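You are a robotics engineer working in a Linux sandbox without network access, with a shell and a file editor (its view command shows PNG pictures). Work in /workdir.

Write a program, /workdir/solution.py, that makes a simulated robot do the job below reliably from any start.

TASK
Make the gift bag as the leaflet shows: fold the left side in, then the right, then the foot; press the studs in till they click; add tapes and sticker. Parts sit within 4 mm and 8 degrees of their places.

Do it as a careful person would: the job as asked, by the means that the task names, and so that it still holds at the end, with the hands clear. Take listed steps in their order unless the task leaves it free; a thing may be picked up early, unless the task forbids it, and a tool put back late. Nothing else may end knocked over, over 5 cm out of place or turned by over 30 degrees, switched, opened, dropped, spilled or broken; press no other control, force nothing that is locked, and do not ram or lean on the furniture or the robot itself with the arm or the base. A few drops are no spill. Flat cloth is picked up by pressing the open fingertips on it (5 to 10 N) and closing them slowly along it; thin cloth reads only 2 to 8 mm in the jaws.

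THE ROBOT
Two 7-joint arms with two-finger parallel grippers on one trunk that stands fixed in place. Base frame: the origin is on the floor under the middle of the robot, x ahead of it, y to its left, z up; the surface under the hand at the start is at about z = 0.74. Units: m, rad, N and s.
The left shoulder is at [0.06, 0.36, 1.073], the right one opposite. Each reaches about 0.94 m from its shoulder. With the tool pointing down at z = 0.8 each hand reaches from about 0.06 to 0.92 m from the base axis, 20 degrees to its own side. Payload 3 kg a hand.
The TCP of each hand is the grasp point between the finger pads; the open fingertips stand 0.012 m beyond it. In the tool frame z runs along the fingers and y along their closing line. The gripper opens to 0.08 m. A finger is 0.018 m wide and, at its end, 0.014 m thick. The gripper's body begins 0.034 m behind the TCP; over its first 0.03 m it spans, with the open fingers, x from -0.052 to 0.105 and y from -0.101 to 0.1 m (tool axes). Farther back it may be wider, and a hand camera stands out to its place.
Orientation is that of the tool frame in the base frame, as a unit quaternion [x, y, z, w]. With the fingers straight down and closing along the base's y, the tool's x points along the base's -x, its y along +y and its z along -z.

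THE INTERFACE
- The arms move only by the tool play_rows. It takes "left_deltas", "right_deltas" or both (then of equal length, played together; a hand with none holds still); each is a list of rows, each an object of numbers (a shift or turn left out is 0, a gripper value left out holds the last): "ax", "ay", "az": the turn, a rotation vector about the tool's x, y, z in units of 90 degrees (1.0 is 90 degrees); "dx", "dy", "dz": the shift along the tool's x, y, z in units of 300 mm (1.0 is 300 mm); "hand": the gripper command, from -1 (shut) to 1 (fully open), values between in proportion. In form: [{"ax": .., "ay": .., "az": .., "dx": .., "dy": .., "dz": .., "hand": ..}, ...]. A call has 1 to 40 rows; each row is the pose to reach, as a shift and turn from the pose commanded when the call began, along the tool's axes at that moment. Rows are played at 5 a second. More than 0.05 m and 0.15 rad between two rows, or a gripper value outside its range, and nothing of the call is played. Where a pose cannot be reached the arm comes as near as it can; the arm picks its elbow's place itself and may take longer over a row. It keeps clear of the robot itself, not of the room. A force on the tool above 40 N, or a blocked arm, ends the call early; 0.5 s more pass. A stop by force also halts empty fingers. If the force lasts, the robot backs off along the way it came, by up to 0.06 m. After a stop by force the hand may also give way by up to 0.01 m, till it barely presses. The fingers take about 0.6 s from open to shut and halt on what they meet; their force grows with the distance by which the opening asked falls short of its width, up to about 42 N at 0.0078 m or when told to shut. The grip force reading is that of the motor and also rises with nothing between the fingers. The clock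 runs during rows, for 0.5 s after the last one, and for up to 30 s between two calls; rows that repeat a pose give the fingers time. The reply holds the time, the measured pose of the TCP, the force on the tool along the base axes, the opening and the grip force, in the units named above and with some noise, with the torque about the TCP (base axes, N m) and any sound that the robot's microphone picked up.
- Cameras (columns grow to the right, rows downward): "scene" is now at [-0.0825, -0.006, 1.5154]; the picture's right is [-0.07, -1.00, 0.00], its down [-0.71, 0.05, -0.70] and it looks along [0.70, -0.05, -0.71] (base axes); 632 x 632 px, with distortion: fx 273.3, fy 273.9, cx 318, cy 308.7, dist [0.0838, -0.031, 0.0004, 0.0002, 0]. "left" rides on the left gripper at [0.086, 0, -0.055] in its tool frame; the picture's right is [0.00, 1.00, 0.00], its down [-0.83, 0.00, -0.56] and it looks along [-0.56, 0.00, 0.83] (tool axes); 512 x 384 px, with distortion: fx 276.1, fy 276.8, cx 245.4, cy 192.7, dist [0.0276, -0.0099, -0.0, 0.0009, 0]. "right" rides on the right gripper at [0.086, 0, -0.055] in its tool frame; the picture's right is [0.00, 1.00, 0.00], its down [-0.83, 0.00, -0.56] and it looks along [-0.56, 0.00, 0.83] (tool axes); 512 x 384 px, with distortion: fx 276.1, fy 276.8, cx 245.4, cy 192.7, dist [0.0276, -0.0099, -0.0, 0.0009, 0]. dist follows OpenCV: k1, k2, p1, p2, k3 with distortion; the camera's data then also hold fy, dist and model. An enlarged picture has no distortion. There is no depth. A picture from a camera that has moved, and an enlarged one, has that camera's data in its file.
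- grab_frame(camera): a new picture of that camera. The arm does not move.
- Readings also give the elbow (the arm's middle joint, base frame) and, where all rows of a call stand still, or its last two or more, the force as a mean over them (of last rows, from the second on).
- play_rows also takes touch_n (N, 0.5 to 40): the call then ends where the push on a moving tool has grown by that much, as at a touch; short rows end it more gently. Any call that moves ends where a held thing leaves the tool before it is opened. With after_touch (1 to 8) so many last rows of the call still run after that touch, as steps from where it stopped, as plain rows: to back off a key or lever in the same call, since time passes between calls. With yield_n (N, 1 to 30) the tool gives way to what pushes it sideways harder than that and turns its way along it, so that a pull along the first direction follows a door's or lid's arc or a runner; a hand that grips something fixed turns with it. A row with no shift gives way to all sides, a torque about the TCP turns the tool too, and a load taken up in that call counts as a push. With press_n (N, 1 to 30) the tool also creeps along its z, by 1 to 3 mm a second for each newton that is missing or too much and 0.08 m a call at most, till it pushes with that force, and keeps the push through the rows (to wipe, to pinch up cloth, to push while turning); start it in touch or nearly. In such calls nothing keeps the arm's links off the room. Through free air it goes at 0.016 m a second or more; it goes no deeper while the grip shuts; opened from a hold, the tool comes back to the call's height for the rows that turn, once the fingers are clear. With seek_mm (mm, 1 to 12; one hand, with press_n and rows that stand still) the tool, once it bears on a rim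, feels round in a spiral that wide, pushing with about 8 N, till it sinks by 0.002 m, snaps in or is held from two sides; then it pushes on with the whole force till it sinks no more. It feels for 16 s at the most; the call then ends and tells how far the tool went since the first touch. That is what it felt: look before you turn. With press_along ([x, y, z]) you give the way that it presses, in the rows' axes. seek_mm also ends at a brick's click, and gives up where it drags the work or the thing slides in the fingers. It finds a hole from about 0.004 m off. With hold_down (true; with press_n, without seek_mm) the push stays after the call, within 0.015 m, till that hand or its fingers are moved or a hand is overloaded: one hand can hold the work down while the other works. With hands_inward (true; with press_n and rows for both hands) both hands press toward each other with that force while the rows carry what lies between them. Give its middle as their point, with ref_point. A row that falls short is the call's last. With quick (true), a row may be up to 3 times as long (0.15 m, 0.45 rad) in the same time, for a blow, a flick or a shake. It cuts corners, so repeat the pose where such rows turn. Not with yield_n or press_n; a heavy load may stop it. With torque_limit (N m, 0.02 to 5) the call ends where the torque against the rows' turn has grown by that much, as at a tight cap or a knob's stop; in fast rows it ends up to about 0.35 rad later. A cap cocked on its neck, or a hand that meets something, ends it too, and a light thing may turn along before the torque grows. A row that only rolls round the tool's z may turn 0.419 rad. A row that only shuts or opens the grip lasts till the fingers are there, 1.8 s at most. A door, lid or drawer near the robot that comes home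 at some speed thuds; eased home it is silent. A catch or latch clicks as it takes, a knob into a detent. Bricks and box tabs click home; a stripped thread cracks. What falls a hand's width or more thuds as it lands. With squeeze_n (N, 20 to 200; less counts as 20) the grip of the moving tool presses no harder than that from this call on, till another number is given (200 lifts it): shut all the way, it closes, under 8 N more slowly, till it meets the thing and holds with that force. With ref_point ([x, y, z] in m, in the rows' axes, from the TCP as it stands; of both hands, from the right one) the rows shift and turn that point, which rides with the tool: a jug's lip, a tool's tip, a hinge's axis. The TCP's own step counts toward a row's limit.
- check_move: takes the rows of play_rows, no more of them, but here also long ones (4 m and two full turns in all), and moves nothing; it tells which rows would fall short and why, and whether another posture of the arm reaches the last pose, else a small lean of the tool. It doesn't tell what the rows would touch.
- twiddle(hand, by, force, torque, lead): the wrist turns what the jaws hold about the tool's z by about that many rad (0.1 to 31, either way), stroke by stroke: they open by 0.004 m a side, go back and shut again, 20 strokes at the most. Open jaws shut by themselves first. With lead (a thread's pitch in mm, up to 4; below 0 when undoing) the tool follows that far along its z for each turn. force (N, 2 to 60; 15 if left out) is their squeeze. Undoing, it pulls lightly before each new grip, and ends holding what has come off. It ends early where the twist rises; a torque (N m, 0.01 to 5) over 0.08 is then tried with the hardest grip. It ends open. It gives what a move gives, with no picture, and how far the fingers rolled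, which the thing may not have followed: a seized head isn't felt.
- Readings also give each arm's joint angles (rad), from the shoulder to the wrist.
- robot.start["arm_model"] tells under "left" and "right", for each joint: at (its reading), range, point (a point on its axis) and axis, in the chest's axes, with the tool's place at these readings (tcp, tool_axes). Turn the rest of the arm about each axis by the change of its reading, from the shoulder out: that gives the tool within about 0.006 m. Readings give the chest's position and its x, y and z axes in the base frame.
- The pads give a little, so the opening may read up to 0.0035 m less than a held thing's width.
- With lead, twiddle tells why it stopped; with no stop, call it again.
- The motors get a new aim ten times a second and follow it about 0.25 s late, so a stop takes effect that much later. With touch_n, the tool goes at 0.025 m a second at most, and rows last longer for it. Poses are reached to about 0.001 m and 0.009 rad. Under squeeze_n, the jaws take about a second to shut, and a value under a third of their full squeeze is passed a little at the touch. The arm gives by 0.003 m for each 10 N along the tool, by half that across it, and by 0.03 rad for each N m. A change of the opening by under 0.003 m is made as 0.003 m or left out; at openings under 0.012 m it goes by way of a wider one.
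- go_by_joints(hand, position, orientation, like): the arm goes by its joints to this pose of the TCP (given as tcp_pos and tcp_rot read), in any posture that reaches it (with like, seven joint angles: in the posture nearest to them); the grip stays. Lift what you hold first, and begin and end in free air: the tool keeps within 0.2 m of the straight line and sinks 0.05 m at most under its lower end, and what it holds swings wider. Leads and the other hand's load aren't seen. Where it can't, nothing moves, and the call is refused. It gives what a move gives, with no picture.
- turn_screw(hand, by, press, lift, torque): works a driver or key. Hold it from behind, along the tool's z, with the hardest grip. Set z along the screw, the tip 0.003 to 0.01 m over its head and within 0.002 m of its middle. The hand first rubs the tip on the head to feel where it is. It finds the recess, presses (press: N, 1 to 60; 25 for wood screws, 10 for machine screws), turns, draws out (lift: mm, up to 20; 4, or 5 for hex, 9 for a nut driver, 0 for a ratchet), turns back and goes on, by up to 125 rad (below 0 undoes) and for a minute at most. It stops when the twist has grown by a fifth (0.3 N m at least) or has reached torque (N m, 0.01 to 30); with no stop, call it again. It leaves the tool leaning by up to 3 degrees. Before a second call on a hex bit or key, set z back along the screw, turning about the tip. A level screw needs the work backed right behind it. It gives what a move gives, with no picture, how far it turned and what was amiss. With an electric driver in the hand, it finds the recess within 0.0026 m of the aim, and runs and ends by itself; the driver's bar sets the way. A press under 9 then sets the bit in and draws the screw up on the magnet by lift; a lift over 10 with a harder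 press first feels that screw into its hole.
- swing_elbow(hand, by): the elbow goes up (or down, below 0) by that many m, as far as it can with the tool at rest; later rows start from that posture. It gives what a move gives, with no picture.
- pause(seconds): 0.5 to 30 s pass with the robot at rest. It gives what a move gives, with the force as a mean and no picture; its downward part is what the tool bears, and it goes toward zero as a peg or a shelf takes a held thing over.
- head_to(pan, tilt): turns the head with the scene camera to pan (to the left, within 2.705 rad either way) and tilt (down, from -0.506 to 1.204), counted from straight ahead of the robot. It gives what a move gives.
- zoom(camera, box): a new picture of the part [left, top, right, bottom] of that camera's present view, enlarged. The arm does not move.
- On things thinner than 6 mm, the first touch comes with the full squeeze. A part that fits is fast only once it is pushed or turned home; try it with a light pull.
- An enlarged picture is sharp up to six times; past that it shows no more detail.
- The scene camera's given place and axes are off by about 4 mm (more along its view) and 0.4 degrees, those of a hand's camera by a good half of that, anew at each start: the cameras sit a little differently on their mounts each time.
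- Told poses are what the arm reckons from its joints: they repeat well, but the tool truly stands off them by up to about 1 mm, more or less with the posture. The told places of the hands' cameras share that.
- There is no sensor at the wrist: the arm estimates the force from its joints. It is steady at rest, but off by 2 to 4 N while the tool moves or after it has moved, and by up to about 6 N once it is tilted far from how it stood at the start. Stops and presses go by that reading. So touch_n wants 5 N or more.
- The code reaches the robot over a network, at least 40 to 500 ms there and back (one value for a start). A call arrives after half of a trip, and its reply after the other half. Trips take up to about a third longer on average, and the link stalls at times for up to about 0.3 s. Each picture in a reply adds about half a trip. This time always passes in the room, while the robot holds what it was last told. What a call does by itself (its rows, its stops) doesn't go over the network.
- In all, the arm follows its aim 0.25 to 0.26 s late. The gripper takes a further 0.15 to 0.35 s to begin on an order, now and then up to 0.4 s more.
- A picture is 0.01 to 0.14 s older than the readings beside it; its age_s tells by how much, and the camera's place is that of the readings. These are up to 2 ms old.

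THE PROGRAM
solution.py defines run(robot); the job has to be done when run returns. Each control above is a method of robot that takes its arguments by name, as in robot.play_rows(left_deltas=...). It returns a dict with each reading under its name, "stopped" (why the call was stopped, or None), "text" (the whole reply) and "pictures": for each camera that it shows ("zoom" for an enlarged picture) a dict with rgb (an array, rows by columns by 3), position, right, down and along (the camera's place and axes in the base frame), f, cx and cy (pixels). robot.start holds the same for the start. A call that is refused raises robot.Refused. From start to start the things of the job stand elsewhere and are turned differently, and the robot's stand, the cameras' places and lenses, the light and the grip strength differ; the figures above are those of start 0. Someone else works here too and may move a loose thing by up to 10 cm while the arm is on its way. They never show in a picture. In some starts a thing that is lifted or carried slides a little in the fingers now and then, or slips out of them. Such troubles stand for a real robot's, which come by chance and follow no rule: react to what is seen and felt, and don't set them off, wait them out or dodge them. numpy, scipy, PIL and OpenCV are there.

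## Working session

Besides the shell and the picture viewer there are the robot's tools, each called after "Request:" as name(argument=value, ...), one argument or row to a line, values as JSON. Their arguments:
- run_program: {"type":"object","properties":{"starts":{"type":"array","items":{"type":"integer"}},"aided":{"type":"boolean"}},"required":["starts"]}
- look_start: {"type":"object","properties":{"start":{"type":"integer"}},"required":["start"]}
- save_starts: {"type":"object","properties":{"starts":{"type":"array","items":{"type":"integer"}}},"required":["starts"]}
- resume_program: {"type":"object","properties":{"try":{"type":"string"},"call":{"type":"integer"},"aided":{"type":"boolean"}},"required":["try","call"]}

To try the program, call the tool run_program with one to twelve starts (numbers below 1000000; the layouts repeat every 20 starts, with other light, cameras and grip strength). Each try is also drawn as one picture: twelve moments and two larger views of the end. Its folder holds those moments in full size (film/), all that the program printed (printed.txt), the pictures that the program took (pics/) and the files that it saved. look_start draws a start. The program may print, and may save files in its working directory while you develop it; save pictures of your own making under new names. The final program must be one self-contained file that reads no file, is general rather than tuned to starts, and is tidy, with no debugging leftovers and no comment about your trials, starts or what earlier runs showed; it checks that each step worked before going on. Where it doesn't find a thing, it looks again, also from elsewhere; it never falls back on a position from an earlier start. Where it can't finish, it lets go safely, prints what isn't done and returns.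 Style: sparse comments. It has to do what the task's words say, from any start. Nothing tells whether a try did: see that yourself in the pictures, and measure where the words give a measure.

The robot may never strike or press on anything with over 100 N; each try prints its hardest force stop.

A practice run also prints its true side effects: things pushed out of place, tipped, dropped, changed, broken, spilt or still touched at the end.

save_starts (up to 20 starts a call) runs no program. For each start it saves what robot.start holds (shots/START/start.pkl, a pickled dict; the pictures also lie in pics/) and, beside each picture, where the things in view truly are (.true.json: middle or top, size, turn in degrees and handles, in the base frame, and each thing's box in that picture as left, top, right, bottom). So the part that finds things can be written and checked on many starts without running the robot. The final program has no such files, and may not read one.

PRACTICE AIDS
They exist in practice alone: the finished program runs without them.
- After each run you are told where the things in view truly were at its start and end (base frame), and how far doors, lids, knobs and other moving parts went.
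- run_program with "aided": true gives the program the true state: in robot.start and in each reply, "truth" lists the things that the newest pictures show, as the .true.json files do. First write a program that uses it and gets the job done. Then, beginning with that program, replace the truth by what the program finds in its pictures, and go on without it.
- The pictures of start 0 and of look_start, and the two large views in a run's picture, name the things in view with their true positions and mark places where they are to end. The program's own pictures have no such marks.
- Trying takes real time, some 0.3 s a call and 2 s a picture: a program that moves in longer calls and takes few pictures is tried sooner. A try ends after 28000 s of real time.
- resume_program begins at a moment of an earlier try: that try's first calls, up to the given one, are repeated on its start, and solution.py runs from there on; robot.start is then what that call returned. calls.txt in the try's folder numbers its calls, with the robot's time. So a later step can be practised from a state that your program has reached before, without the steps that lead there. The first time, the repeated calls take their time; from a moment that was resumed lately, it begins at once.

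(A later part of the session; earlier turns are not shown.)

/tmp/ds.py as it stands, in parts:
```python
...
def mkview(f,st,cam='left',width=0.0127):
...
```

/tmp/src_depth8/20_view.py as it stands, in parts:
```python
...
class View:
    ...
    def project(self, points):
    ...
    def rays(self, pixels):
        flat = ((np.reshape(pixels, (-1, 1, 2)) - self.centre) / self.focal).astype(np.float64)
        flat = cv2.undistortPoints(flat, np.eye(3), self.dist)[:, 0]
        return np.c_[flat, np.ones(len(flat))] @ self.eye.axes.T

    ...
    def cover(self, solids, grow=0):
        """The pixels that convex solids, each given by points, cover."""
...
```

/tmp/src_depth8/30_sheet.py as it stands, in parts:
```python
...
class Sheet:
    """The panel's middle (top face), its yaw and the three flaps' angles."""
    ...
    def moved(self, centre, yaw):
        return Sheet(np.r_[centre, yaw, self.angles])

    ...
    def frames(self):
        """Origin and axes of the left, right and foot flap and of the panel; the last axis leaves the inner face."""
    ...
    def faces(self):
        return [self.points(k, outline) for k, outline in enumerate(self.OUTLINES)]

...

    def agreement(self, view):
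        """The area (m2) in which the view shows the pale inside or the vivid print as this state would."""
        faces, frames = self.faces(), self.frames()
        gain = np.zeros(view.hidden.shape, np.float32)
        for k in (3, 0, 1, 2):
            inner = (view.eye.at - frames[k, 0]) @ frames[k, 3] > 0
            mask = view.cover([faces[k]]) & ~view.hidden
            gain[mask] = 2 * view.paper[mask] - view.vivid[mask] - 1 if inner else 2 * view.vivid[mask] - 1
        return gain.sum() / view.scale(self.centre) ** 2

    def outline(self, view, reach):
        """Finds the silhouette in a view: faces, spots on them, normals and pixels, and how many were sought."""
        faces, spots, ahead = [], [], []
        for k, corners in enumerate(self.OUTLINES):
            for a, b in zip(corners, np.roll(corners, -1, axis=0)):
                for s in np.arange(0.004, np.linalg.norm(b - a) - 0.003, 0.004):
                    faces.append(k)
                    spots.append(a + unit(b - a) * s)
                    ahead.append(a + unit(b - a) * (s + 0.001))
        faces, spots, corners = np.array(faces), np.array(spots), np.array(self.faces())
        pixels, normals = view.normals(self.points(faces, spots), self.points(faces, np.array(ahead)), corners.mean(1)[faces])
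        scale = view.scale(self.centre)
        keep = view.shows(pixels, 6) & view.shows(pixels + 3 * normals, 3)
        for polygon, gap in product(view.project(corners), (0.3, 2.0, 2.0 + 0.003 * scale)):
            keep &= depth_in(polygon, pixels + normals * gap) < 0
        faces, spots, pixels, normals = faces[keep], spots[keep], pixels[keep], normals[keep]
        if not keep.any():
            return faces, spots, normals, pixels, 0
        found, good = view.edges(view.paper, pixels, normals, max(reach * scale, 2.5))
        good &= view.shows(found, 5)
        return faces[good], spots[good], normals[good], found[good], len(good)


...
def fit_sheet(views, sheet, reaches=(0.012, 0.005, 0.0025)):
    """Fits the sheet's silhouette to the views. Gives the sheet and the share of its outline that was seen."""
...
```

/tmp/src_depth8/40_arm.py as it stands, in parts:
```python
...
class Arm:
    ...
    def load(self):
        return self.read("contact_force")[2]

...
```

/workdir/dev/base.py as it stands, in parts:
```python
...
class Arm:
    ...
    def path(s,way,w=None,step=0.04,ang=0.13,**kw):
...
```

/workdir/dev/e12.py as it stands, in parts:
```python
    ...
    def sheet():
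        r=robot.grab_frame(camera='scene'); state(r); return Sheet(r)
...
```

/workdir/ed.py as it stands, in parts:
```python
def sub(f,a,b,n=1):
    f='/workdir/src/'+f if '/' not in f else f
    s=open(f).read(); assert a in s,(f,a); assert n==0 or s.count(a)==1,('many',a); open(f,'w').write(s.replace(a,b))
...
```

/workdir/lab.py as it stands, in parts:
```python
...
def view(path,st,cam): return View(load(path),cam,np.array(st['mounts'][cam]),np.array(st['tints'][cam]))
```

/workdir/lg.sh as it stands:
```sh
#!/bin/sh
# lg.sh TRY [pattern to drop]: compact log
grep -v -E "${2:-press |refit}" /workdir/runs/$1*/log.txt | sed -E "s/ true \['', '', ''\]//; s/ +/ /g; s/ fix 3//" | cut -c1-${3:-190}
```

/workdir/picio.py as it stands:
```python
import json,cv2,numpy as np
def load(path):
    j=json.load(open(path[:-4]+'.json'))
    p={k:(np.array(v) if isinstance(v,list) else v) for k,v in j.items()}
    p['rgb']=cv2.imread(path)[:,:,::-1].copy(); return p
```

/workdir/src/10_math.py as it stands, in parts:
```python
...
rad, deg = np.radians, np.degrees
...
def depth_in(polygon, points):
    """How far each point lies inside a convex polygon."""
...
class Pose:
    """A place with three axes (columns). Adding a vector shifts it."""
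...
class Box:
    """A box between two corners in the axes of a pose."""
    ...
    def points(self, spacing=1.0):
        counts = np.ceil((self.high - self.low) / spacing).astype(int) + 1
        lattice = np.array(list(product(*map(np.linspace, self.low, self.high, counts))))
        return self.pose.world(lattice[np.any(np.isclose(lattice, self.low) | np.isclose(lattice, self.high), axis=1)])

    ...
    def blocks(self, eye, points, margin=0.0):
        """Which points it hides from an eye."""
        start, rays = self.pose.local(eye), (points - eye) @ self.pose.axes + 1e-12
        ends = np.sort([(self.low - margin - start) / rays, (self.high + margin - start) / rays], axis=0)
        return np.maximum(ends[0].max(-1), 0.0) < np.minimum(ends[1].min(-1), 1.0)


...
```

```bash
cd /workdir && cat ins.py; python3 ins.py 116 | cut -c1-200; ./lg.sh 116_start119 'press |refit|free_shift|ST |landing|hanging' 170 | sed -n 1,70p
```

```text
# ins.py TRY: each insertion: stud before and after release, result
import sys,glob,re
for d in sorted(glob.glob('/workdir/runs/%s*'%sys.argv[1])):
    o=[re.sub(r'\s+',' ',l[3:]) if l.startswith('IN') else ('OK |' if 'True' in l else 'MISS |') for l in open(d+'/log.txt').read().splitlines() if l.startswith('IN') or 'push_home' in l]
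    print(d.split('start')[1],*o)
10 [ 0 1 10]/1 6N -> [19 3 17]/81 -0N [ 0 1 10]/0 4N -> [-1 2 13]/11 0N OK | [ 0 0 11]/1 4N -> [ 0 1 10]/0 -1N OK |
100 [ 1 1 11]/0 2N -> [-3 6 17]/169 -1N [ 1 2 11]/0 3N -> [ 0 1 13]/11 -0N OK | [ 0 1 11]/0 4N -> [ 0 2 10]/0 -2N OK | [ 0 1 10]/1 3N -> [ 1 1 10]/0 -2N OK |
102 [ 0 1 11]/1 3N -> [ 1 1 13]/11 0N OK | [ 3 0 12]/0 6N -> [ 0 2 10]/0 1N OK | [-1 1 11]/1 5N -> [ 0 1 10]/0 1N OK |
117 [ 0 1 11]/1 8N -> [ 0 1 13]/11 -1N OK | [ 0 1 10]/0 4N -> [ 0 0 10]/0 0N OK | [ 1 1 10]/1 6N -> [-1 1 10]/0 -2N OK |
119 [ 0 1 11]/0 3N -> [ 0 0 13]/11 1N MISS |
121 [ 0 1 10]/1 12N -> [ 0 1 13]/11 -1N MISS |
123 [ 0 1 11]/0 7N -> [ 0 -29 8]/152 -2N [-1 1 11]/0 5N -> [ 0 -3 12]/11 -1N OK | [-1 -1 11]/0 6N -> [ 1 1 10]/0 -2N OK | [ 0 1 11]/0 6N -> [ 0 1 10]/0 -2N OK |
127 [ 0 1 11]/1 5N -> [ 0 -3 13]/15 -1N OK | [ 0 1 11]/0 4N -> [ 0 2 10]/0 -1N OK | [ 0 1 11]/0 4N -> [-1 1 10]/0 -1N OK |
128 [ 1 1 12]/0 5N -> [ 2 -36 7]/92 -1N [ 0 2 11]/0 5N -> [-1 1 13]/11 -2N OK | [ 2 0 11]/1 3N -> [-1 1 10]/0 -1N OK |
24 [ 0 0 11]/0 7N -> [ 1 1 13]/11 -1N OK | [ 1 1 11]/0 4N -> [ 0 1 10]/0 2N OK | [-1 1 10]/0 5N -> [ 0 2 10]/0 1N OK |
37 [ 0 0 10]/1 6N -> [ 0 -3 12]/11 0N OK | [ 1 1 10]/0 5N -> [ 2 1 10]/0 -1N OK | [ 0 1 10]/1 5N -> [ 1 1 10]/0 0N OK |
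83
 0 0 >attempt finding the sheet
 5 4 survey S(0.523 -0.187 -81) err [ 1.5 -0.5 0. ] 0.4 ang [17. 20. 31.] true ['', '19.6', '32.0'] studs [[521, -113], [579, 7]]
 20 32 calibrate S(0.521 -0.186 -81) err [-0.7 -0.2 -0.4] 0.5 ang [20. 20. 32.] true ['19.6', '19.6', '32.0'] mounts {'left': [-0.36, -2.63, -1.86, -2.74, -3.33, 0.56], '
 20 32 >attempt folding the left side
 23 36 survey S(0.521 -0.186 -81) err [-0.7 -0.2 -0.4] 0.5 ang [20. 20. 33.] true ['', '19.6', '32.0'] studs [[520, -114], [576, 5]]
 28 47 examine at [ 521.2 -114.3 745.6] tilt 180 az -78 err [ 0.2 -0.3 -0.4] true tilt 180
 28 47 grasp_plan yaw -225 pitch -15 at [-4. -0. 11.2] room 0.0020
 34 60 pick left w 0.0126
 36 71 carry [ 0.3 -0.3 -2.6]
 40 76 set_aside [540. 260. 747.3] pitch 52
 44 81 survey S(0.521 -0.186 -81) err [-0.7 -0.2 -0.4] 0.5 ang [20. 20. 33.] true ['', '19.6', '32.0'] studs [[577, 5], [538, 263]]
 49 91 examine at [579.1 7.4 748.6] tilt 0 az 0 err [ 0.1 0.4 -0.4] true tilt 0
 49 91 grasp_plan yaw -83 pitch 0 at [-4. 0. 4.5] room 0.0071
 51 92 >recover 
 55 98 survey S(0.521 -0.186 -81) err [-0.8 -0.3 -0.4] 0.5 ang [20. 20. 33.] true ['', '19.6', '32.0'] studs [[538, 263]]
 57 98 survey S(0.521 -0.186 -81) err [-0.7 -0.2 -0.5] 0.5 ang [20. 20. 33.] true ['', '19.6', '32.0'] studs [[538, 263]]
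 64 115 survey S(0.533 -0.176 -89) err [-0.7 0. -0.5] 0.2 ang [20. 20. 33.] true ['', '19.6', ''] studs [[538, 262]]
 64 115 >fold 0
 94 155 survey S(0.535 -0.176 -89) err [ 0.2 -0.3 -0.5] 0.2 ang [174. 19. 32.] true ['', '19.6', ''] studs [[538, 262], [537, -54]]
 94 155 >attempt folding the right side
 96 155 survey S(0.535 -0.176 -89) err [ 0.1 -0.3 -0.5] 0.2 ang [174. 19. 32.] true ['', '19.6', ''] studs [[538, 262], [537, -54]]
 96 155 >fold 1
 100 175 examine at [539.7 -53.4 746.7] tilt 92 az -88 err [-0.4 0.6 -0.3] true tilt 92
 100 175 grasp_plan yaw -88 pitch -15 at [-2.5 0. 8.7] room 0.0354
 106 183 pick left w 0.0126
 ! 107 [] stopped in row 11 (left hand): the held thing left the tool; the commanded pose is now the measured one
 107 187 >recover 
 112 194 survey S(0.535 -0.176 -89) err [ 0.2 -0.3 -0.5] 0.2 ang [174. 19. 32.] true ['', '19.6', ''] studs [[538, 262]]
 114 194 survey S(0.535 -0.176 -89) err [ 0.1 -0.3 -0.5] 0.2 ang [174. 19. 32.] true ['', '19.6', ''] studs [[538, 262]]
 114 194 >fold 1
 114 194 >drag [-60. 100. 0.]
 128 219 survey S(0.472 -0.068 -89) err [-0.4 -0.2 -0.6] 0.1 ang [174. 20. 34.] studs [[537, 262]]
 158 257 survey S(0.472 -0.068 -89) err [ 0.3 -1. -0.5] 0.2 ang [175. 174. 32.] studs [[537, 262]]
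 158 257 >attempt folding the foot
 160 257 survey S(0.472 -0.068 -89) err [ 0.4 -0.9 -0.5] 0.2 ang [176. 174. 32.] studs [[537, 262]]
 160 257 >fold 2
 187 298 survey S(0.475 -0.069 -89) err [ 2.7 -0.5 -0.5] 0.3 ang [180. 180. 71.] studs [[538, 263]]
 191 308 >attempt setting stud 1
 195 316 examine at [542.2 264.2 746.7] tilt 92 az -87 err [ 0.1 0.2 -0.3] true tilt 92
 195 316 grasp_plan yaw 93 pitch -8 at [-2.5 -0. 7.4] room 0.0195
 201 326 pick left w 0.0126
 202 330 carry [-3. 0. -1.1]
 206 335 set_aside [540. 260. 747.9] pitch 51
 210 342 examine at [540.4 259.2 747.6] tilt 33 az -94 err [ 0.5 0.2 -0.1] true tilt 33
 210 342 grasp_plan yaw 86 pitch 0 at [-2.5 -0. 4.9] room 0.0309
 216 352 pick left w 0.0126
 217 355 carry [-1.8 0.1 -0.8]
 221 360 set_aside [540. 260. 748.9] pitch 33
 225 366 examine at [539.9 260.5 748.6] tilt 0 az 0 err [-0.1 0.5 -0.4] true tilt 0
 225 366 grasp_plan yaw 0 pitch 0 at [0. 0. 4.5] room 0.0165
 231 374 pick left w 0.0126
 232 379 carry [ 0.4 0. -0.8]
IN [ 0 1 11]/0 3N -> [ 0 0 13]/11 1N
 251 397 push_home False
 251 397 >recover 
 255 402 survey S(0.485 -0.068 -89) err [ 1.5 -0.4 -0.5] 0.1 ang [180. 180. 167.] studs [[396, -71]]
 259 412 examine at [395.4 -68.9 755.7] tilt 0 az 0 err [0.4 0.1 0.7] true tilt 11
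 259 412 grasp_plan yaw 0 pitch 0 at [-4. 0. 4.5] room 0.0020
 265 421 pick left w 0.0126
 266 426 carry [-1.3 -0.6 3.2]
 270 432 set_aside [440. 260. 748.9] pitch 0
 273 435 survey S(0.490 -0.070 -88) err [ 1.7 -0.6 -0.4] 0.5 ang [180. 180. 168.] studs []
 275 435 survey S(0.490 -0.069 -88) err [ 1.7 -0.4 -0.4] 0.5 ang [180. 180. 168.] studs []
 303 504 >recover 
 306 508 survey S(0.490 -0.070 -88) err [ 1.6 -0.6 -0.4] 0.5 ang [180. 180. 168.] studs []
 308 508 survey S(0.490 -0.069 -88) err [ 1.7 -0.5 -0.4] 0.5 ang [180. 180. 168.] studs []
 336 578 >recover 
 340 584 survey S(0.490 -0.069 -88) err [ 1.7 -0.4 -0.4] 0.5 ang [180. 180. 168.] studs []
 342 584 survey S(0.490 -0.069 -88) err [ 1.7 -0.4 -0.4] 0.5 ang [180. 180. 168.] studs []
 370 653 >recover 
```

```bash
cd /workdir && ./lg.sh 116_start83 'press |ST |landing|hanging' 150 | sed -n 1,48p; ls runs/116_start83/pics | tail -22 | tr '\n' ' '; cat /tmp/ds.py | head -40
```

```text
 0 0 >attempt finding the sheet
 4 5 survey S(0.499 0.020 -109) err [8.5 5.4 0. ] 0.7 ang [19. 16. 29.] studs [[366, 361], [333, 168], [321, 265]]
 18 32 calibrate S(0.489 0.015 -110) err [-0.8 -0.2 0.2] 0.4 ang [20. 20. 32.] true ['19.7', '19.7', '32.0'] mounts {'left': [0.26, -0.58, 0.17, -0.33
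 18 32 >attempt folding the left side
 20 38 survey S(0.489 0.015 -110) err [-0.9 -0.3 0.1] 0.3 ang [20. 20. 32.] studs [[361, 355], [327, 163], [315, 260]]
 20 38 free_shift [-60. 40. 0.] cost 0.072 room -0.018
 20 38 free_shift [-120. 70. 0.] cost 0.139 room -0.009
 20 38 free_shift [-40. -10. -0.] cost 0.281 room -0.018
 20 38 free_shift [-60. 40. 0.] cost 0.072 room -0.018
 20 38 free_shift [-60. 40. 0.] cost 0.072 room -0.018
 20 38 free_shift [-40. -10. -0.] cost 0.281 room -0.018
 20 38 free_shift [-60. 40. 0.] cost 0.119 room -0.018
 24 52 examine at [326.6 164.8 749.2] tilt 0 az 0 err [-0.4 -0.2 0.2] true tilt 0
 24 52 grasp_plan yaw 0 pitch 0 at [0. 0. 4.5] room 0.0248
 30 61 pick left w 0.0126
 31 66 carry [0.3 0.2 0.4]
 35 72 set_aside [420. 360. 749.5] pitch 0
 37 74 survey S(0.489 0.015 -110) err [-0.9 -0.3 0.1] 0.3 ang [20. 20. 32.] studs [[360, 355], [316, 260], [420, 359]]
 37 74 free_shift [-60. 40. 0.] cost 0.118 room -0.018
 37 74 free_shift [-60. 40. 0.] cost 0.072 room -0.018
 37 74 >drag [-60. 40. 0.]
 39 81 refit S(0.489 0.014 -110) err [-0.9 -0.6 0.1] 0.3 ang [20. 20. 32.] true ['19.7', '19.7', '32.0']
 51 98 survey S(0.430 0.058 -109) err [-0.4 -0.9 0.1] 0.3 ang [19. 20. 32.] studs [[360, 355], [315, 260], [420, 358]]
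 51 98 free_shift [ 0. -10. 0.] cost 0.045 room 0.016
 58 114 survey S(0.403 0.089 -90) err [-0.8 -0.4 0.1] 0.0 ang [19. 20. 32.] true ['18.2', '', ''] studs [[360, 355], [420, 358]]
 58 114 >fold 0
 58 114 free_shift [ 10. -40. 0.] cost 0.158 room -0.003
 58 114 free_shift [ 10. -40. 0.] cost 0.158 room -0.003
 58 114 >drag [ 10. -40. 0.]
 60 121 refit S(0.403 0.089 -90) err [-1.2 0.4 0.1] -0.1 ang [19. 19. 32.] true ['18.2', '19.5', '32.0']
 70 136 survey S(0.414 0.050 -90) err [-0.9 -0.2 0.1] -0.5 ang [18. 20. 32.] studs [[361, 356], [315, 260], [420, 359]]
 70 136 free_shift [0. 0. 0.] cost 0.122 room 0.012
 73 142 refit S(0.414 0.051 -90) err [-0.9 0.8 0.1] -0.3 ang [19. 19. 32.] true ['18.1', '19.5', '32.0']
 97 176 survey S(0.415 0.050 -90) err [-0.2 -0.2 0.1] -0.5 ang [173. 19. 32.] studs [[360, 355], [316, 260], [420, 359]]
 97 176 >attempt folding the right side
 98 176 survey S(0.415 0.050 -90) err [-0.1 -0.2 0.1] -0.5 ang [175. 19. 31.] studs [[361, 356], [316, 260], [420, 359]]
 98 176 >fold 1
 98 176 free_shift [100. 90. 0.] cost 0.285 room -0.012
 98 176 free_shift [100. 90. 0.] cost 0.285 room -0.012
 98 176 >drag [100. 90. 0.]
 100 187 refit S(0.416 0.050 -91) err [0.7 0.1 0.1] -0.8 ang [174. 20. 31.] true ['173.8', '19.5', '32.0']
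 111 204 survey S(0.523 0.146 -90) err [-0.2 0.2 0.1] -0.5 ang [174. 19. 32.] studs [[361, 356], [315, 260], [420, 358]]
 111 204 free_shift [ 0. -10. 0.] cost 0.171 room 0.008
 111 204 free_shift [ 0. -10. 0.] cost 0.171 room 0.008
 111 204 >drag [ 0. -10. 0.]
 113 210 >recover 
 115 214 survey S(0.523 0.146 -91) err [-0.1 0.2 0.1] -0.5 ang [174. 19. 32.] studs [[361, 356], [315, 260], [420, 358]]
 116 214 survey S(0.523 0.146 -90) err [-0.1 0.2 0.1] -0.5 ang [174. 19. 32.] studs [[361, 355], [315, 260], [420, 358]]
148_zoom.json 148_zoom.png 151_left.json 151_left.png 153_zoom.json 153_zoom.png 154_zoom.json 154_zoom.png 156_left.json 156_left.png 159_zoom.json 159_zoom.png 160_zoom.json 160_zoom.png 162_left.json 162_left.png 164_zoom.json 164_zoom.png 165_zoom.json 165_zoom.png 168_left.json 168_left.png import glob,json,re,pickle,numpy as np
src=''.join(open(f).read() for f in sorted(glob.glob('/workdir/src/*.py'))); exec(src)
import picio
def mkview(f,st,cam='left',width=0.0127):
    v=View(picio.load(f),cam,np.array(st['mounts'][cam]),np.array(st['tints'][cam]))
    ax=v.told.axes@CAMERA.axes.T; pose=Pose(v.told.at-ax@CAMERA.at,ax)
    v.hidden=v.cover([b.points(0.04) for b in hand_boxes(pose,width)[:4]],4)
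    rows, columns = np.indices(v.hidden.shape)[:, ::4, ::4]
    ground = v.meet(v.rays(np.dstack([columns, rows]).astype(float)), st['table_z'])
    beyond = (depth_in(np.array(st['table']), ground) < 0).reshape(rows.shape).astype(np.uint8)
    v.hidden |= cv2.resize(beyond, v.hidden.shape[::-1], interpolation=cv2.INTER_NEAREST) > 0
    v.pose=pose
    return v
if __name__=='__main__':
    D=[]
    for d in sorted(glob.glob('/workdir/runs/111*')+glob.glob('/workdir/runs/113*')):
        L=open(d+'/log.txt').read().splitlines(); sts=list(map(eval,open(d+'/states.txt')))
        calls=[l.split() for l in open(d+'/calls.txt')]
        pics=sorted(glob.glob(d+'/pics/*_left.json'))
        low=[f for f in pics if (lambda j:0.82<j['position'][2]<0.845 and j['along'][0]>0.5 and abs(j['along'][2]+0.8265)<0.02)(json.load(open(f)))]
        if '113_' in d: low=low[1::2]
        refs=[(int(L[k].split()[0]),L[k]) for i,l in enumerate(L) if 'push_home' in l for k in range(i-1,max(i-4,0),-1) if ' refit ' in L[k]]
        if len(low)!=len(refs): print(d,len(low),len(refs)); continue
        for f,(n,l) in zip(low,refs):
            st=[s for s in sts if s['call']<=n][-1]
            x,y,yaw=map(float,re.search(r'S\((.*?)\)',l)[1].split()); err=np.array(re.search(r'err \[(.*?)\]',l)[1].split(),float)/1e3; ey=float(re.search(r'err \[.*?\] (\S+)',l)[1])
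            v=mkview(f[:-5]+'.png',st)
            prior=Sheet(st['sheet']).moved(np.array([x,y,st['sheet'][2]]),rad(yaw))
            s,share=fit_sheet([v],prior)
            if apart(s.centre,prior.centre)>0.0012: print('odd',f,(s.centre-prior.centre)*1e3); s=prior
            true=s.moved(s.centre-err,s.yaw-rad(ey))
            D.append(dict(f=f[:-5]+'.png',st=st,prior=prior.state,old=s.state,true=true.state,k=len(st['filled'])))
    pickle.dump(D,open('/tmp/D.pkl','wb')); print(len(D))
```

```bash
cd /workdir && cat > /tmp/t.py <<'E'
import sys; sys.path.insert(0,'/workdir'); sys.path.insert(0,'/tmp')
from ds import *
d='/workdir/runs/116_start83'
st=list(map(eval,open(d+'/states.txt')))[-2]
for f in ['151','156']:
    v=mkview(d+'/pics/%s_left.png'%f,st,width=0.0)
    fx={k:Box(Pose(b[0],b[1]),b[2],b[3]) for k,b in st['fixtures'].items()}
    v.hidden|=v.cover([b.points(0.04) for b in fx.values()],6)
    s=Sheet(st['sheet']); s=s.moved(np.array([0.523,0.146,s.centre[2]]),rad(-90.5))
    s2,share=fit_sheet([v],s); print(share,(s2.state-s.state).round(4))
    m=s2.outline(v,0.0025); print(len(m[0]),m[4])
    im=v.rgb.copy(); im[v.hidden]*=0.5; im=cv2.resize(im.astype(np.uint8),None,fx=1.5,fy=1.5)
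    for face in s2.faces(): cv2.polylines(im,[(v.project(face)*1.5).astype(np.int32)],True,(255,0,0),1)
    for p in m[3]: cv2.circle(im,tuple((p*1.5).astype(int)),2,(0,0,255),-1)
    pp=cv2.resize((v.paper*255).astype(np.uint8),None,fx=1.5,fy=1.5)
    cv2.imwrite('/tmp/a.png',np.hstack([im[...,::-1],np.dstack([pp]*3)]))
E
python3 /tmp/t.py
```

```text
0.0 [0. 0. 0. 0. 0. 0. 0.]
14 14
0.9333333333333333 [-0.      0.0006  0.     -0.0008 -0.      0.      0.    ]
15 15
```

View /tmp/a.png

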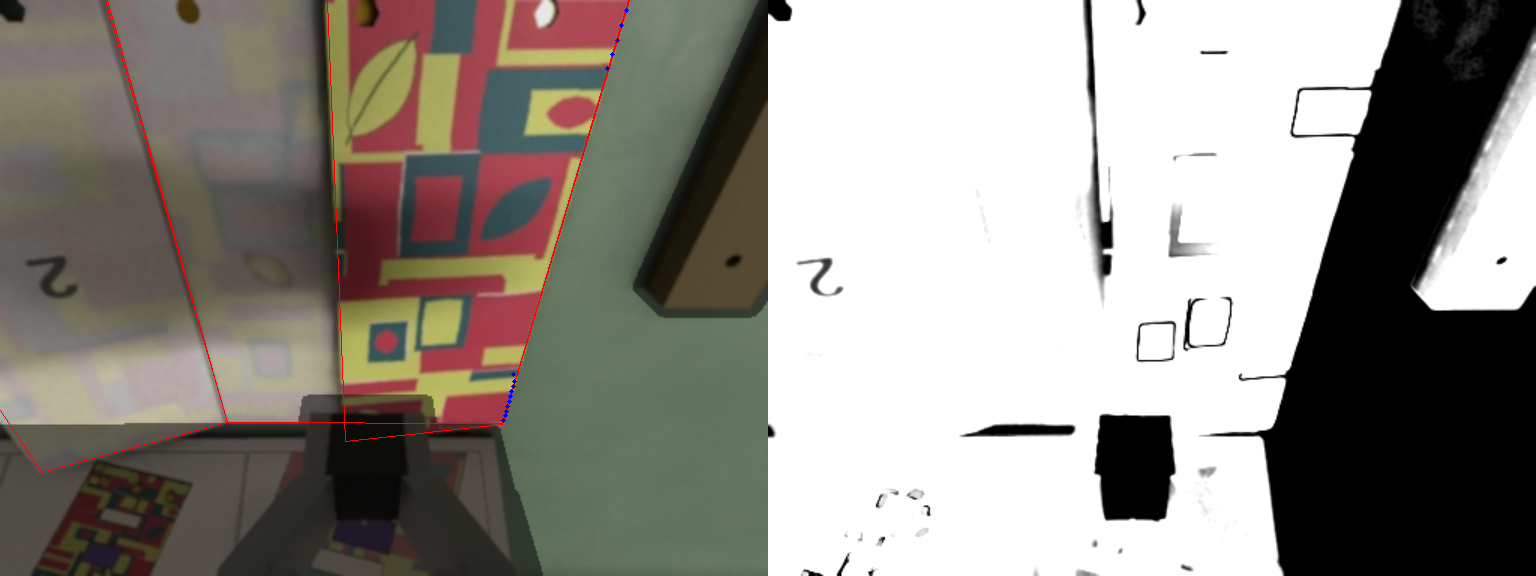

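```bash
cd /workdir && cat ed.py py.sh && cat > /tmp/e.py <<'E'
from ed import *
sub('src/30_sheet.py','''    def agreement(self, view):''','''    def blocks(self, eye, rays):
        """Which rays from an eye meet the sheet."""
        met = np.zeros(len(rays), bool)
        for frame, outline in zip(self.frames(), self.OUTLINES):
            start, ways = (eye - frame[0]) @ frame[1:].T, rays @ frame[1:].T
            met |= depth_in(outline, start - ways * start[2] / (ways[:, 2:] + 1e-12)) > 0
        return met

    def agreement(self, view):''')
sub('src/30_sheet.py','''        for polygon, gap in product(view.project(corners), (0.3, 2.0, 2.0 + 0.003 * scale)):
            keep &= depth_in(polygon, pixels + normals * gap) < 0
''','''        for gap in (0.3, 2.0, 2.0 + 0.003 * scale):
            keep &= ~self.blocks(view.eye.at, view.rays(pixels + normals * gap))
''')
E
./py.sh /tmp/e.py; python3 /tmp/t.py; ./lg.sh 116_start10/ 'press |ST |landing|hanging|free_shift' 330 | sed -n 1,200p | grep -n "" | sed -n 8,30p;  grep -c "" runs/116_start10/calls.txt
```

```text
def sub(f,a,b,n=1):
    f='/workdir/src/'+f if '/' not in f else f
    s=open(f).read(); assert a in s,(f,a); assert n==0 or s.count(a)==1,('many',a); open(f,'w').write(s.replace(a,b))
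def cut(f,a,b,new):
    f='/workdir/src/'+f if '/' not in f else f
    s=open(f).read(); i=s.index(a); j=len(s) if b is None else s.index(b,i); open(f,'w').write(s[:i]+new+s[j:])
#!/bin/bash
cd /workdir; PYTHONPATH=$PYTHONPATH:/workdir python3 "$@"
1.0 [-0.0002  0.0006  0.     -0.0001 -0.      0.      0.    ]
49 49
0.9795918367346939 [-0.0002  0.0005  0.     -0.0001 -0.      0.      0.    ]
50 50
494grep: /workdir/runs/116_start10/*/log.txt: No such file or directory
```

```bash
cd /workdir && grep -v -E "press |ST |landing|hanging|free_shift" runs/116_start10/log.txt | sed -E 's/ +/ /g' | cut -c1-260 | sed -n 14,75p; sed -n '113,118p;141,146p' runs/116_start10/calls.txt | cut -c1-200
```

```text
 68 120 survey S(0.393 0.001 -97) err [0.4 0.5 0.3] 0.1 ang [172. 19. 32.] true ['', '', ''] studs [[387, 355], [441, 379], [484, 330]] fix 3
 68 120 >attempt folding the right side
 70 120 survey S(0.393 0.001 -97) err [0.4 0.5 0.3] 0.1 ang [173. 19. 32.] true ['', '', ''] studs [[387, 355], [442, 379], [483, 330]] fix 3
 70 120 >fold 1
 70 120 >drag [10. 30. 0.]
 72 130 refit S(0.394 0.002 -97) err [0.7 1.1 0.3] 0.1 ang [173. 19. 32.] true ['173.8', '19.7', '32.0']
 84 146 survey S(0.405 0.034 -97) err [-0.3 0.9 0.3] 0.2 ang [173. 19. 32.] true ['', '', ''] studs [[387, 355], [441, 379], [484, 330]] fix 3
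 87 153 refit S(0.405 0.033 -97) err [-0.1 0.5 0.3] 0.2 ang [174. 19. 33.] true ['173.9', '19.7', '32.0']
 112 188 survey S(0.406 0.034 -97) err [1. 0.6 0.3] 0.3 ang [175. 174. 31.] true ['', '', ''] studs [[387, 355], [442, 379], [484, 330]] fix 3
 112 188 >attempt folding the foot
 114 188 survey S(0.406 0.034 -97) err [1. 0.5 0.3] 0.3 ang [175. 174. 31.] true ['', '', ''] studs [[387, 355], [442, 379], [484, 330]] fix 3
 114 188 >fold 2
 ! 115 ['left hand out of reach, approached as far as the arm can: row 19 (row 19: joint 2, 4 at its end (1 is at the shoulder); short by 0.009 m and 0.07 rad)'] None
 ! 116 ['left hand out of reach, approached as far as the arm can: row 4 (row 4: joint 2, 4 at its end (1 is at the shoulder); short by 0.017 m and 0.122 rad)'] None
 119 204 refit S(0.406 0.033 -97) err [1. 0.1 0.4] 0.2 ang [174. 173. 30.] true ['175.1', '173.8', '32.0']
 ! 143 ['left hand out of reach, approached as far as the arm can: row 6 (row 6: joint 2, 4 at its end (1 is at the shoulder); short by 0.021 m and 0.122 rad)'] None
 ! 144 ['left hand out of reach, approached as far as the arm can: row 2 (row 2: joint 2, 4 at its end (1 is at the shoulder); short by 0.017 m and 0.105 rad)'] None
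 ! 145 ['left hand out of reach, approached as far as the arm can: row 2 (row 2: joint 2, 4 at its end (1 is at the shoulder); short by 0.017 m and 0.105 rad)'] None
 ! 146 ['left hand out of reach, approached as far as the arm can: row 2 (row 2: joint 2, 4 at its end (1 is at the shoulder); short by 0.017 m and 0.105 rad)'] None
 146 241 >recover 
 ! 147 ['left hand out of reach, approached as far as the arm can: row 2 (row 2: joint 2, 4 at its end (1 is at the shoulder); short by 0.017 m and 0.105 rad)'] None
 ! 148 ['left hand out of reach, approached as far as the arm can: row 2 (row 2: joint 2, 4 at its end (1 is at the shoulder); short by 0.019 m and 0.122 rad)'] None
 ! 149 ['left hand out of reach, approached as far as the arm can: row 2 (row 2: joint 2, 4 at its end (1 is at the shoulder); short by 0.019 m and 0.122 rad)'] None
 ! 150 ['left hand out of reach, approached as far as the arm can: row 2 (row 2: joint 2, 4 at its end (1 is at the shoulder); short by 0.018 m and 0.122 rad)'] None
 150 246 >recover 
 ! 151 ['left hand out of reach, approached as far as the arm can: row 2 (row 2: joint 2, 4 at its end (1 is at the shoulder); short by 0.018 m and 0.122 rad)'] None
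 155 256 survey S(0.407 0.033 -97) err [1.6 0.8 0.4] 0.4 ang [180. 180. 112.] true ['', '', ''] studs [[388, 355], [441, 379], [484, 331]] fix 3
 157 256 survey S(0.407 0.033 -97) err [1.9 0.6 0.4] 0.4 ang [180. 180. 101.] true ['', '', ''] studs [[387, 355], [442, 379], [484, 330]] fix 3
 162 271 refit S(0.405 0.032 -97) err [-0.2 0.5 0.4] 0.2 ang [179. 178. 166.] true ['179.3', '179.4', '166.6']
 162 271 >attempt setting stud 1
 166 279 examine at [386.5 355.8 749.3] tilt 0 az 0 err [-0.5 -0.2 0.3] true tilt 0
 166 279 grasp_plan yaw 0 pitch 0 at [0. 0. 4.5] room 0.0117
 172 289 pick left w 0.0124
 173 294 carry [ 0.6 -0.1 0.8]
 175 294 refit S(0.407 0.032 -97) err [1.9 0. 0.4] 0.3 ang [179. 178. 165.] true ['179.3', '179.4', '166.6']
IN [ 0 1 10]/1 6N -> [19 3 17]/81 -0N
 181 301 >recover 
 186 309 survey S(0.394 0.034 -96) err [1.4 0.8 0.4] 0.1 ang [180. 180. 165.] true ['', '', ''] studs [[307, 24], [441, 379], [484, 330]] fix 3
 191 320 examine at [305.2 22.9 758.6] tilt 92 az -9 err [-0.8 0.2 1.7] true tilt 81
 191 320 grasp_plan yaw -189 pitch -15 at [4. 0. 6.9] room 0.0049
 197 331 pick left w 0.0124
 198 341 carry [-3.9 -0.4 1.6]
 202 347 set_aside [360. 360. 748.6] pitch 44
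 205 351 survey S(0.395 0.034 -96) err [1.6 0. 0.4] 0.0 ang [180. 180. 165.] true ['', '', ''] studs [[442, 379], [484, 330]] fix 3
 209 359 examine at [482.8 331.3 749.3] tilt 0 az 0 err [-0.2 0.3 0.3] true tilt 0
 209 359 grasp_plan yaw 75 pitch 0 at [0. 0. 4.5] room 0.0097
 215 371 pick left w 0.0124
 216 376 carry [-1.1 0.3 0.5]
 218 376 refit S(0.394 0.032 -97) err [ 0.8 -2.3 0.4] -1.3 ang [180. 180. 166.] true ['179.3', '179.4', '166.8']
IN [ 0 1 10]/0 4N -> [-1 2 13]/11 0N
 224 383 refit S(0.394 0.029 -96) err [ 2.2 -0.5 0.4] -0.5 ang [180. 180. 168.] true ['179.4', '179.5', '168.9']
 ! 229 ['heard: snap'] None
 231 394 push_home True
 231 394 >attempt setting stud 2
 235 401 examine at [440.4 379.4 749.3] tilt 0 az 0 err [0.4 0.4 0.3] true tilt 0
 235 401 grasp_plan yaw 0 pitch 0 at [0. 0. 4.5] room 0.0315
 241 411 pick left w 0.0124
 242 416 carry [1.1 0.5 0.6]
 244 416 refit S(0.401 0.027 -95) err [ 2.5 -1.5 0.4] -0.1 ang [180. 180. 180.] true ['179.6', '179.7', '179.6']
IN [ 0 0 11]/1 4N -> [ 0 1 10]/0 -1N
 250 424 refit S(0.399 0.023 -94) err [ 1.8 -0.4 0.5] -0.4 ang [180. 180. 180.] true ['179.6', '179.7', '179.6']
 ! 255 ['heard: snap'] None
113 191.5 s zoom
114 193.5 s zoom
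115 199.8 s play_rows
116 201.4 s play_rows
117 203.7 s play_rows
118 204.0 s grab_frame
141 233.3 s play_rows
142 234.6 s play_rows
143 237.1 s play_rows
144 238.3 s play_rows
145 239.7 s play_rows
146 241.0 s play_rows
```

```bash
cd /workdir && grep -h -E "^   !" runs/1[01]*/log.txt runs/09*/log.txt 2>/dev/null | grep -v -E "heard: snap'\] None" | sed -E 's/^ +! [0-9]+ //; s/[0-9]+\.?[0-9]*/N/g' | sort | uniq -c | sort -rn | cut -c1-260; grep -l "out of reach" runs/*/log.txt
```

```text
     17 [] stopped in row N (left hand): the held thing left the tool; the commanded pose is now the measured one
     17 [] stopped in row N (left hand): the force on the tool passed its limit at N N (the readings are from after the stop); the commanded pose is now the measured one
     11 ['left hand out of reach, approached as far as the arm can: row N (row N: joint N, N at its end (N is at the shoulder); short by N m and N rad)'] None
      6 ['right hand out of reach, approached as far as the arm can: row N (row N: joint N at its end (N is at the shoulder); short by N m and N rad)'] None
      5 ['right hand out of reach, approached as far as the arm can: row N (row N: joint N, N at its end (N is at the shoulder); short by N m and N rad)'] None
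      4 [] stopped in row N (right hand): the force on the tool passed its limit at N N (the readings are from after the stop); the commanded pose is now the measured one
      1 ['heard: thud'] stopped in row N (left hand): the held thing left the tool; the commanded pose is now the measured one
      1 ['heard: thud'] None
      1 ['heard: pop'] None
      1 ["right hand out of reach, approached as far as the arm can: row N (row N: the arm would meet the robot's body; short by N m and N rad)"] None
runs/037_start42/log.txt
runs/037_start43/log.txt
runs/074_start50/log.txt
runs/090_start62/log.txt
runs/096_start82/log.txt
runs/104_start82/log.txt
runs/116_start10/log.txt
```

```bash
cd /workdir && python3 - <<'E'
import pickle,glob
f=sorted(glob.glob('shots/*/start.pkl'))[0]
s=pickle.load(open(f,'rb'))
import json
m=s['arm_model']
print(type(m), m.keys() if hasattr(m,'keys') else '')
print(json.dumps(m['left'],default=str)[:1500])
E
```

```text
<class 'dict'> dict_keys(['left', 'right'])
{"at": [0.05341, -0.3173, 0.06999, 2.48151, 0.0267, 0.97756, 0.10542], "range": [[-2.86234, 2.86234], [-1.72788, 1.72788], [-2.86234, 2.86234], [0.10472, 3.03687], [-2.86234, 2.86234], [-0.57596, 3.12414], [-3.64774, 2.07694]], "point": [[0.06, 0.36, 0.0], [0.06, 0.36, 0.0], [-0.0385, 0.3653, 0.3002], [0.0393, 0.3553, 0.3259], [0.4015, 0.3149, 0.1793], [0.4015, 0.3149, 0.1793], [0.4889, 0.3057, 0.0723]], "axis": [[0.0, 0.0, -1.0], [0.0533, 0.9986, 0.0], [0.3116, -0.0166, -0.9501], [0.1196, 0.9926, 0.0218], [-0.8242, 0.087, 0.5597], [0.1047, 0.9945, -0.0003], [0.0007, 0.0002, 1.0]], "slides": [false, false, false, false, false, false, false], "tcp": [0.4888, 0.3057, -0.0277], "tool_axes": [[-1.0, -0.0006, 0.0007], [-0.0006, 1.0, -0.0002], [-0.0007, -0.0002, -1.0]]}
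```

```bash
cd /workdir && for d in 090_start62 096_start82 104_start82 074_start50; do echo == $d; grep -B3 -A2 "out of reach" runs/$d/log.txt | sed -E 's/ +/ /g; s/out of reach, approached as far as the arm can//' | cut -c1-170 | head -14; done
```

```text
== 090_start62
 207 360 >attempt taking the first tape
 210 366 survey S(0.452 -0.071 -91) err [2.4 0.1 0.4] 0.5 ang [180. 180. 167.] true ['', '', ''] studs [] fix 3
 210 366 free_shift [0. 0. 0.] cost 0.000 room 0.029
 ! 213 ['right hand : row 5 (row 5: joint 4 at its end (1 is at the shoulder); short by 0.004 m and 0.052 rad)'] None
 220 390 peel w 0.0004
 220 390 >attempt laying the first tape
== 096_start82
 282 487 >attempt laying the first tape
 285 493 survey S(0.453 -0.067 -90) err [ 2.2 -0.1 0.2] 0.4 ang [180. 180. 166.] true ['', '', ''] studs [] fix 3
 285 493 free_shift [0. 0. 0.] cost 0.000 room 0.025
 ! 288 ['right hand : row 7 (row 7: joint 4 at its end (1 is at the shoulder); short by 0.009 m and 0.122 rad)'] None
 ! 289 ['right hand : row 2 (row 2: joint 2, 4 at its end (1 is at the shoulder); short by 0.005 m and 0.052 rad)'] None
 289 503 >recover 
 292 510 survey S(0.453 -0.067 -90) err [ 2.3 -0.1 0.2] 0.4 ang [180. 180. 166.] true ['', '', ''] studs [] fix 3
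 293 510 survey S(0.453 -0.067 -90) err [ 2.4 -0.1 0.3] 0.4 ang [180. 180. 166.] true ['', '', ''] studs [] fix 3
 293 510 free_shift [0. 0. 0.] cost 0.000 room 0.025
 ! 296 ['right hand : row 7 (row 7: joint 2, 4 at its end (1 is at the shoulder); short by 0.009 m and 0.122 rad)'] None
 ! 297 ['right hand : row 2 (row 2: joint 4 at its end (1 is at the shoulder); short by 0.005 m and 0.052 rad)'] None
 297 521 >recover 
 300 527 survey S(0.453 -0.067 -90) err [ 2.3 -0.1 0.3] 0.4 ang [180. 180. 166.] true ['', '', ''] studs [] fix 3
 301 527 survey S(0.453 -0.067 -90) err [ 2.4 -0.1 0.3] 0.4 ang [180. 180. 166.] true ['', '', ''] studs [] fix 3
== 104_start82
 288 494 survey S(0.453 -0.067 -90) err [ 2.2 -0.1 0.2] 0.3 ang [180. 180. 166.] true ['', '', ''] studs [] fix 3
 ! 291 ['right hand : row 7 (row 7: joint 4 at its end (1 is at the shoulder); short by 0.009 m and 0.122 rad)'] None
 ! 292 ["right hand : row 2 (row 2: the arm would meet the robot's body; short by 0.006 m and 0.087 rad)"] None
== 074_start50
 40 76 examine at [248.4 81.7 749.8] tilt 0 az 0 misfit 0.53 [6, 15] err [-0.6 -0.3 0.8] true tilt 0 others [(0, 0.5), (180, 0.5), (170, 0.5)]
 40 76 grasp_plan yaw 0 pitch 0 room 0.029
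 46 85 pick w 0.0121
 ! 47 ["left hand : row 3 (row 3: the arm would meet the robot's body; short by 0.033 m and 0.0 rad)"] None
 52 98 set_aside [440. 380. 749.1] pitch 0
 55 101 survey S(0.430 0.001 -96) err [-1. -0.5 -0.3] -0.5 ang [20. 20. 33.] true ['', '', ''] studs [[386, 354], [441, 378], [481, 328]] fix 3
```

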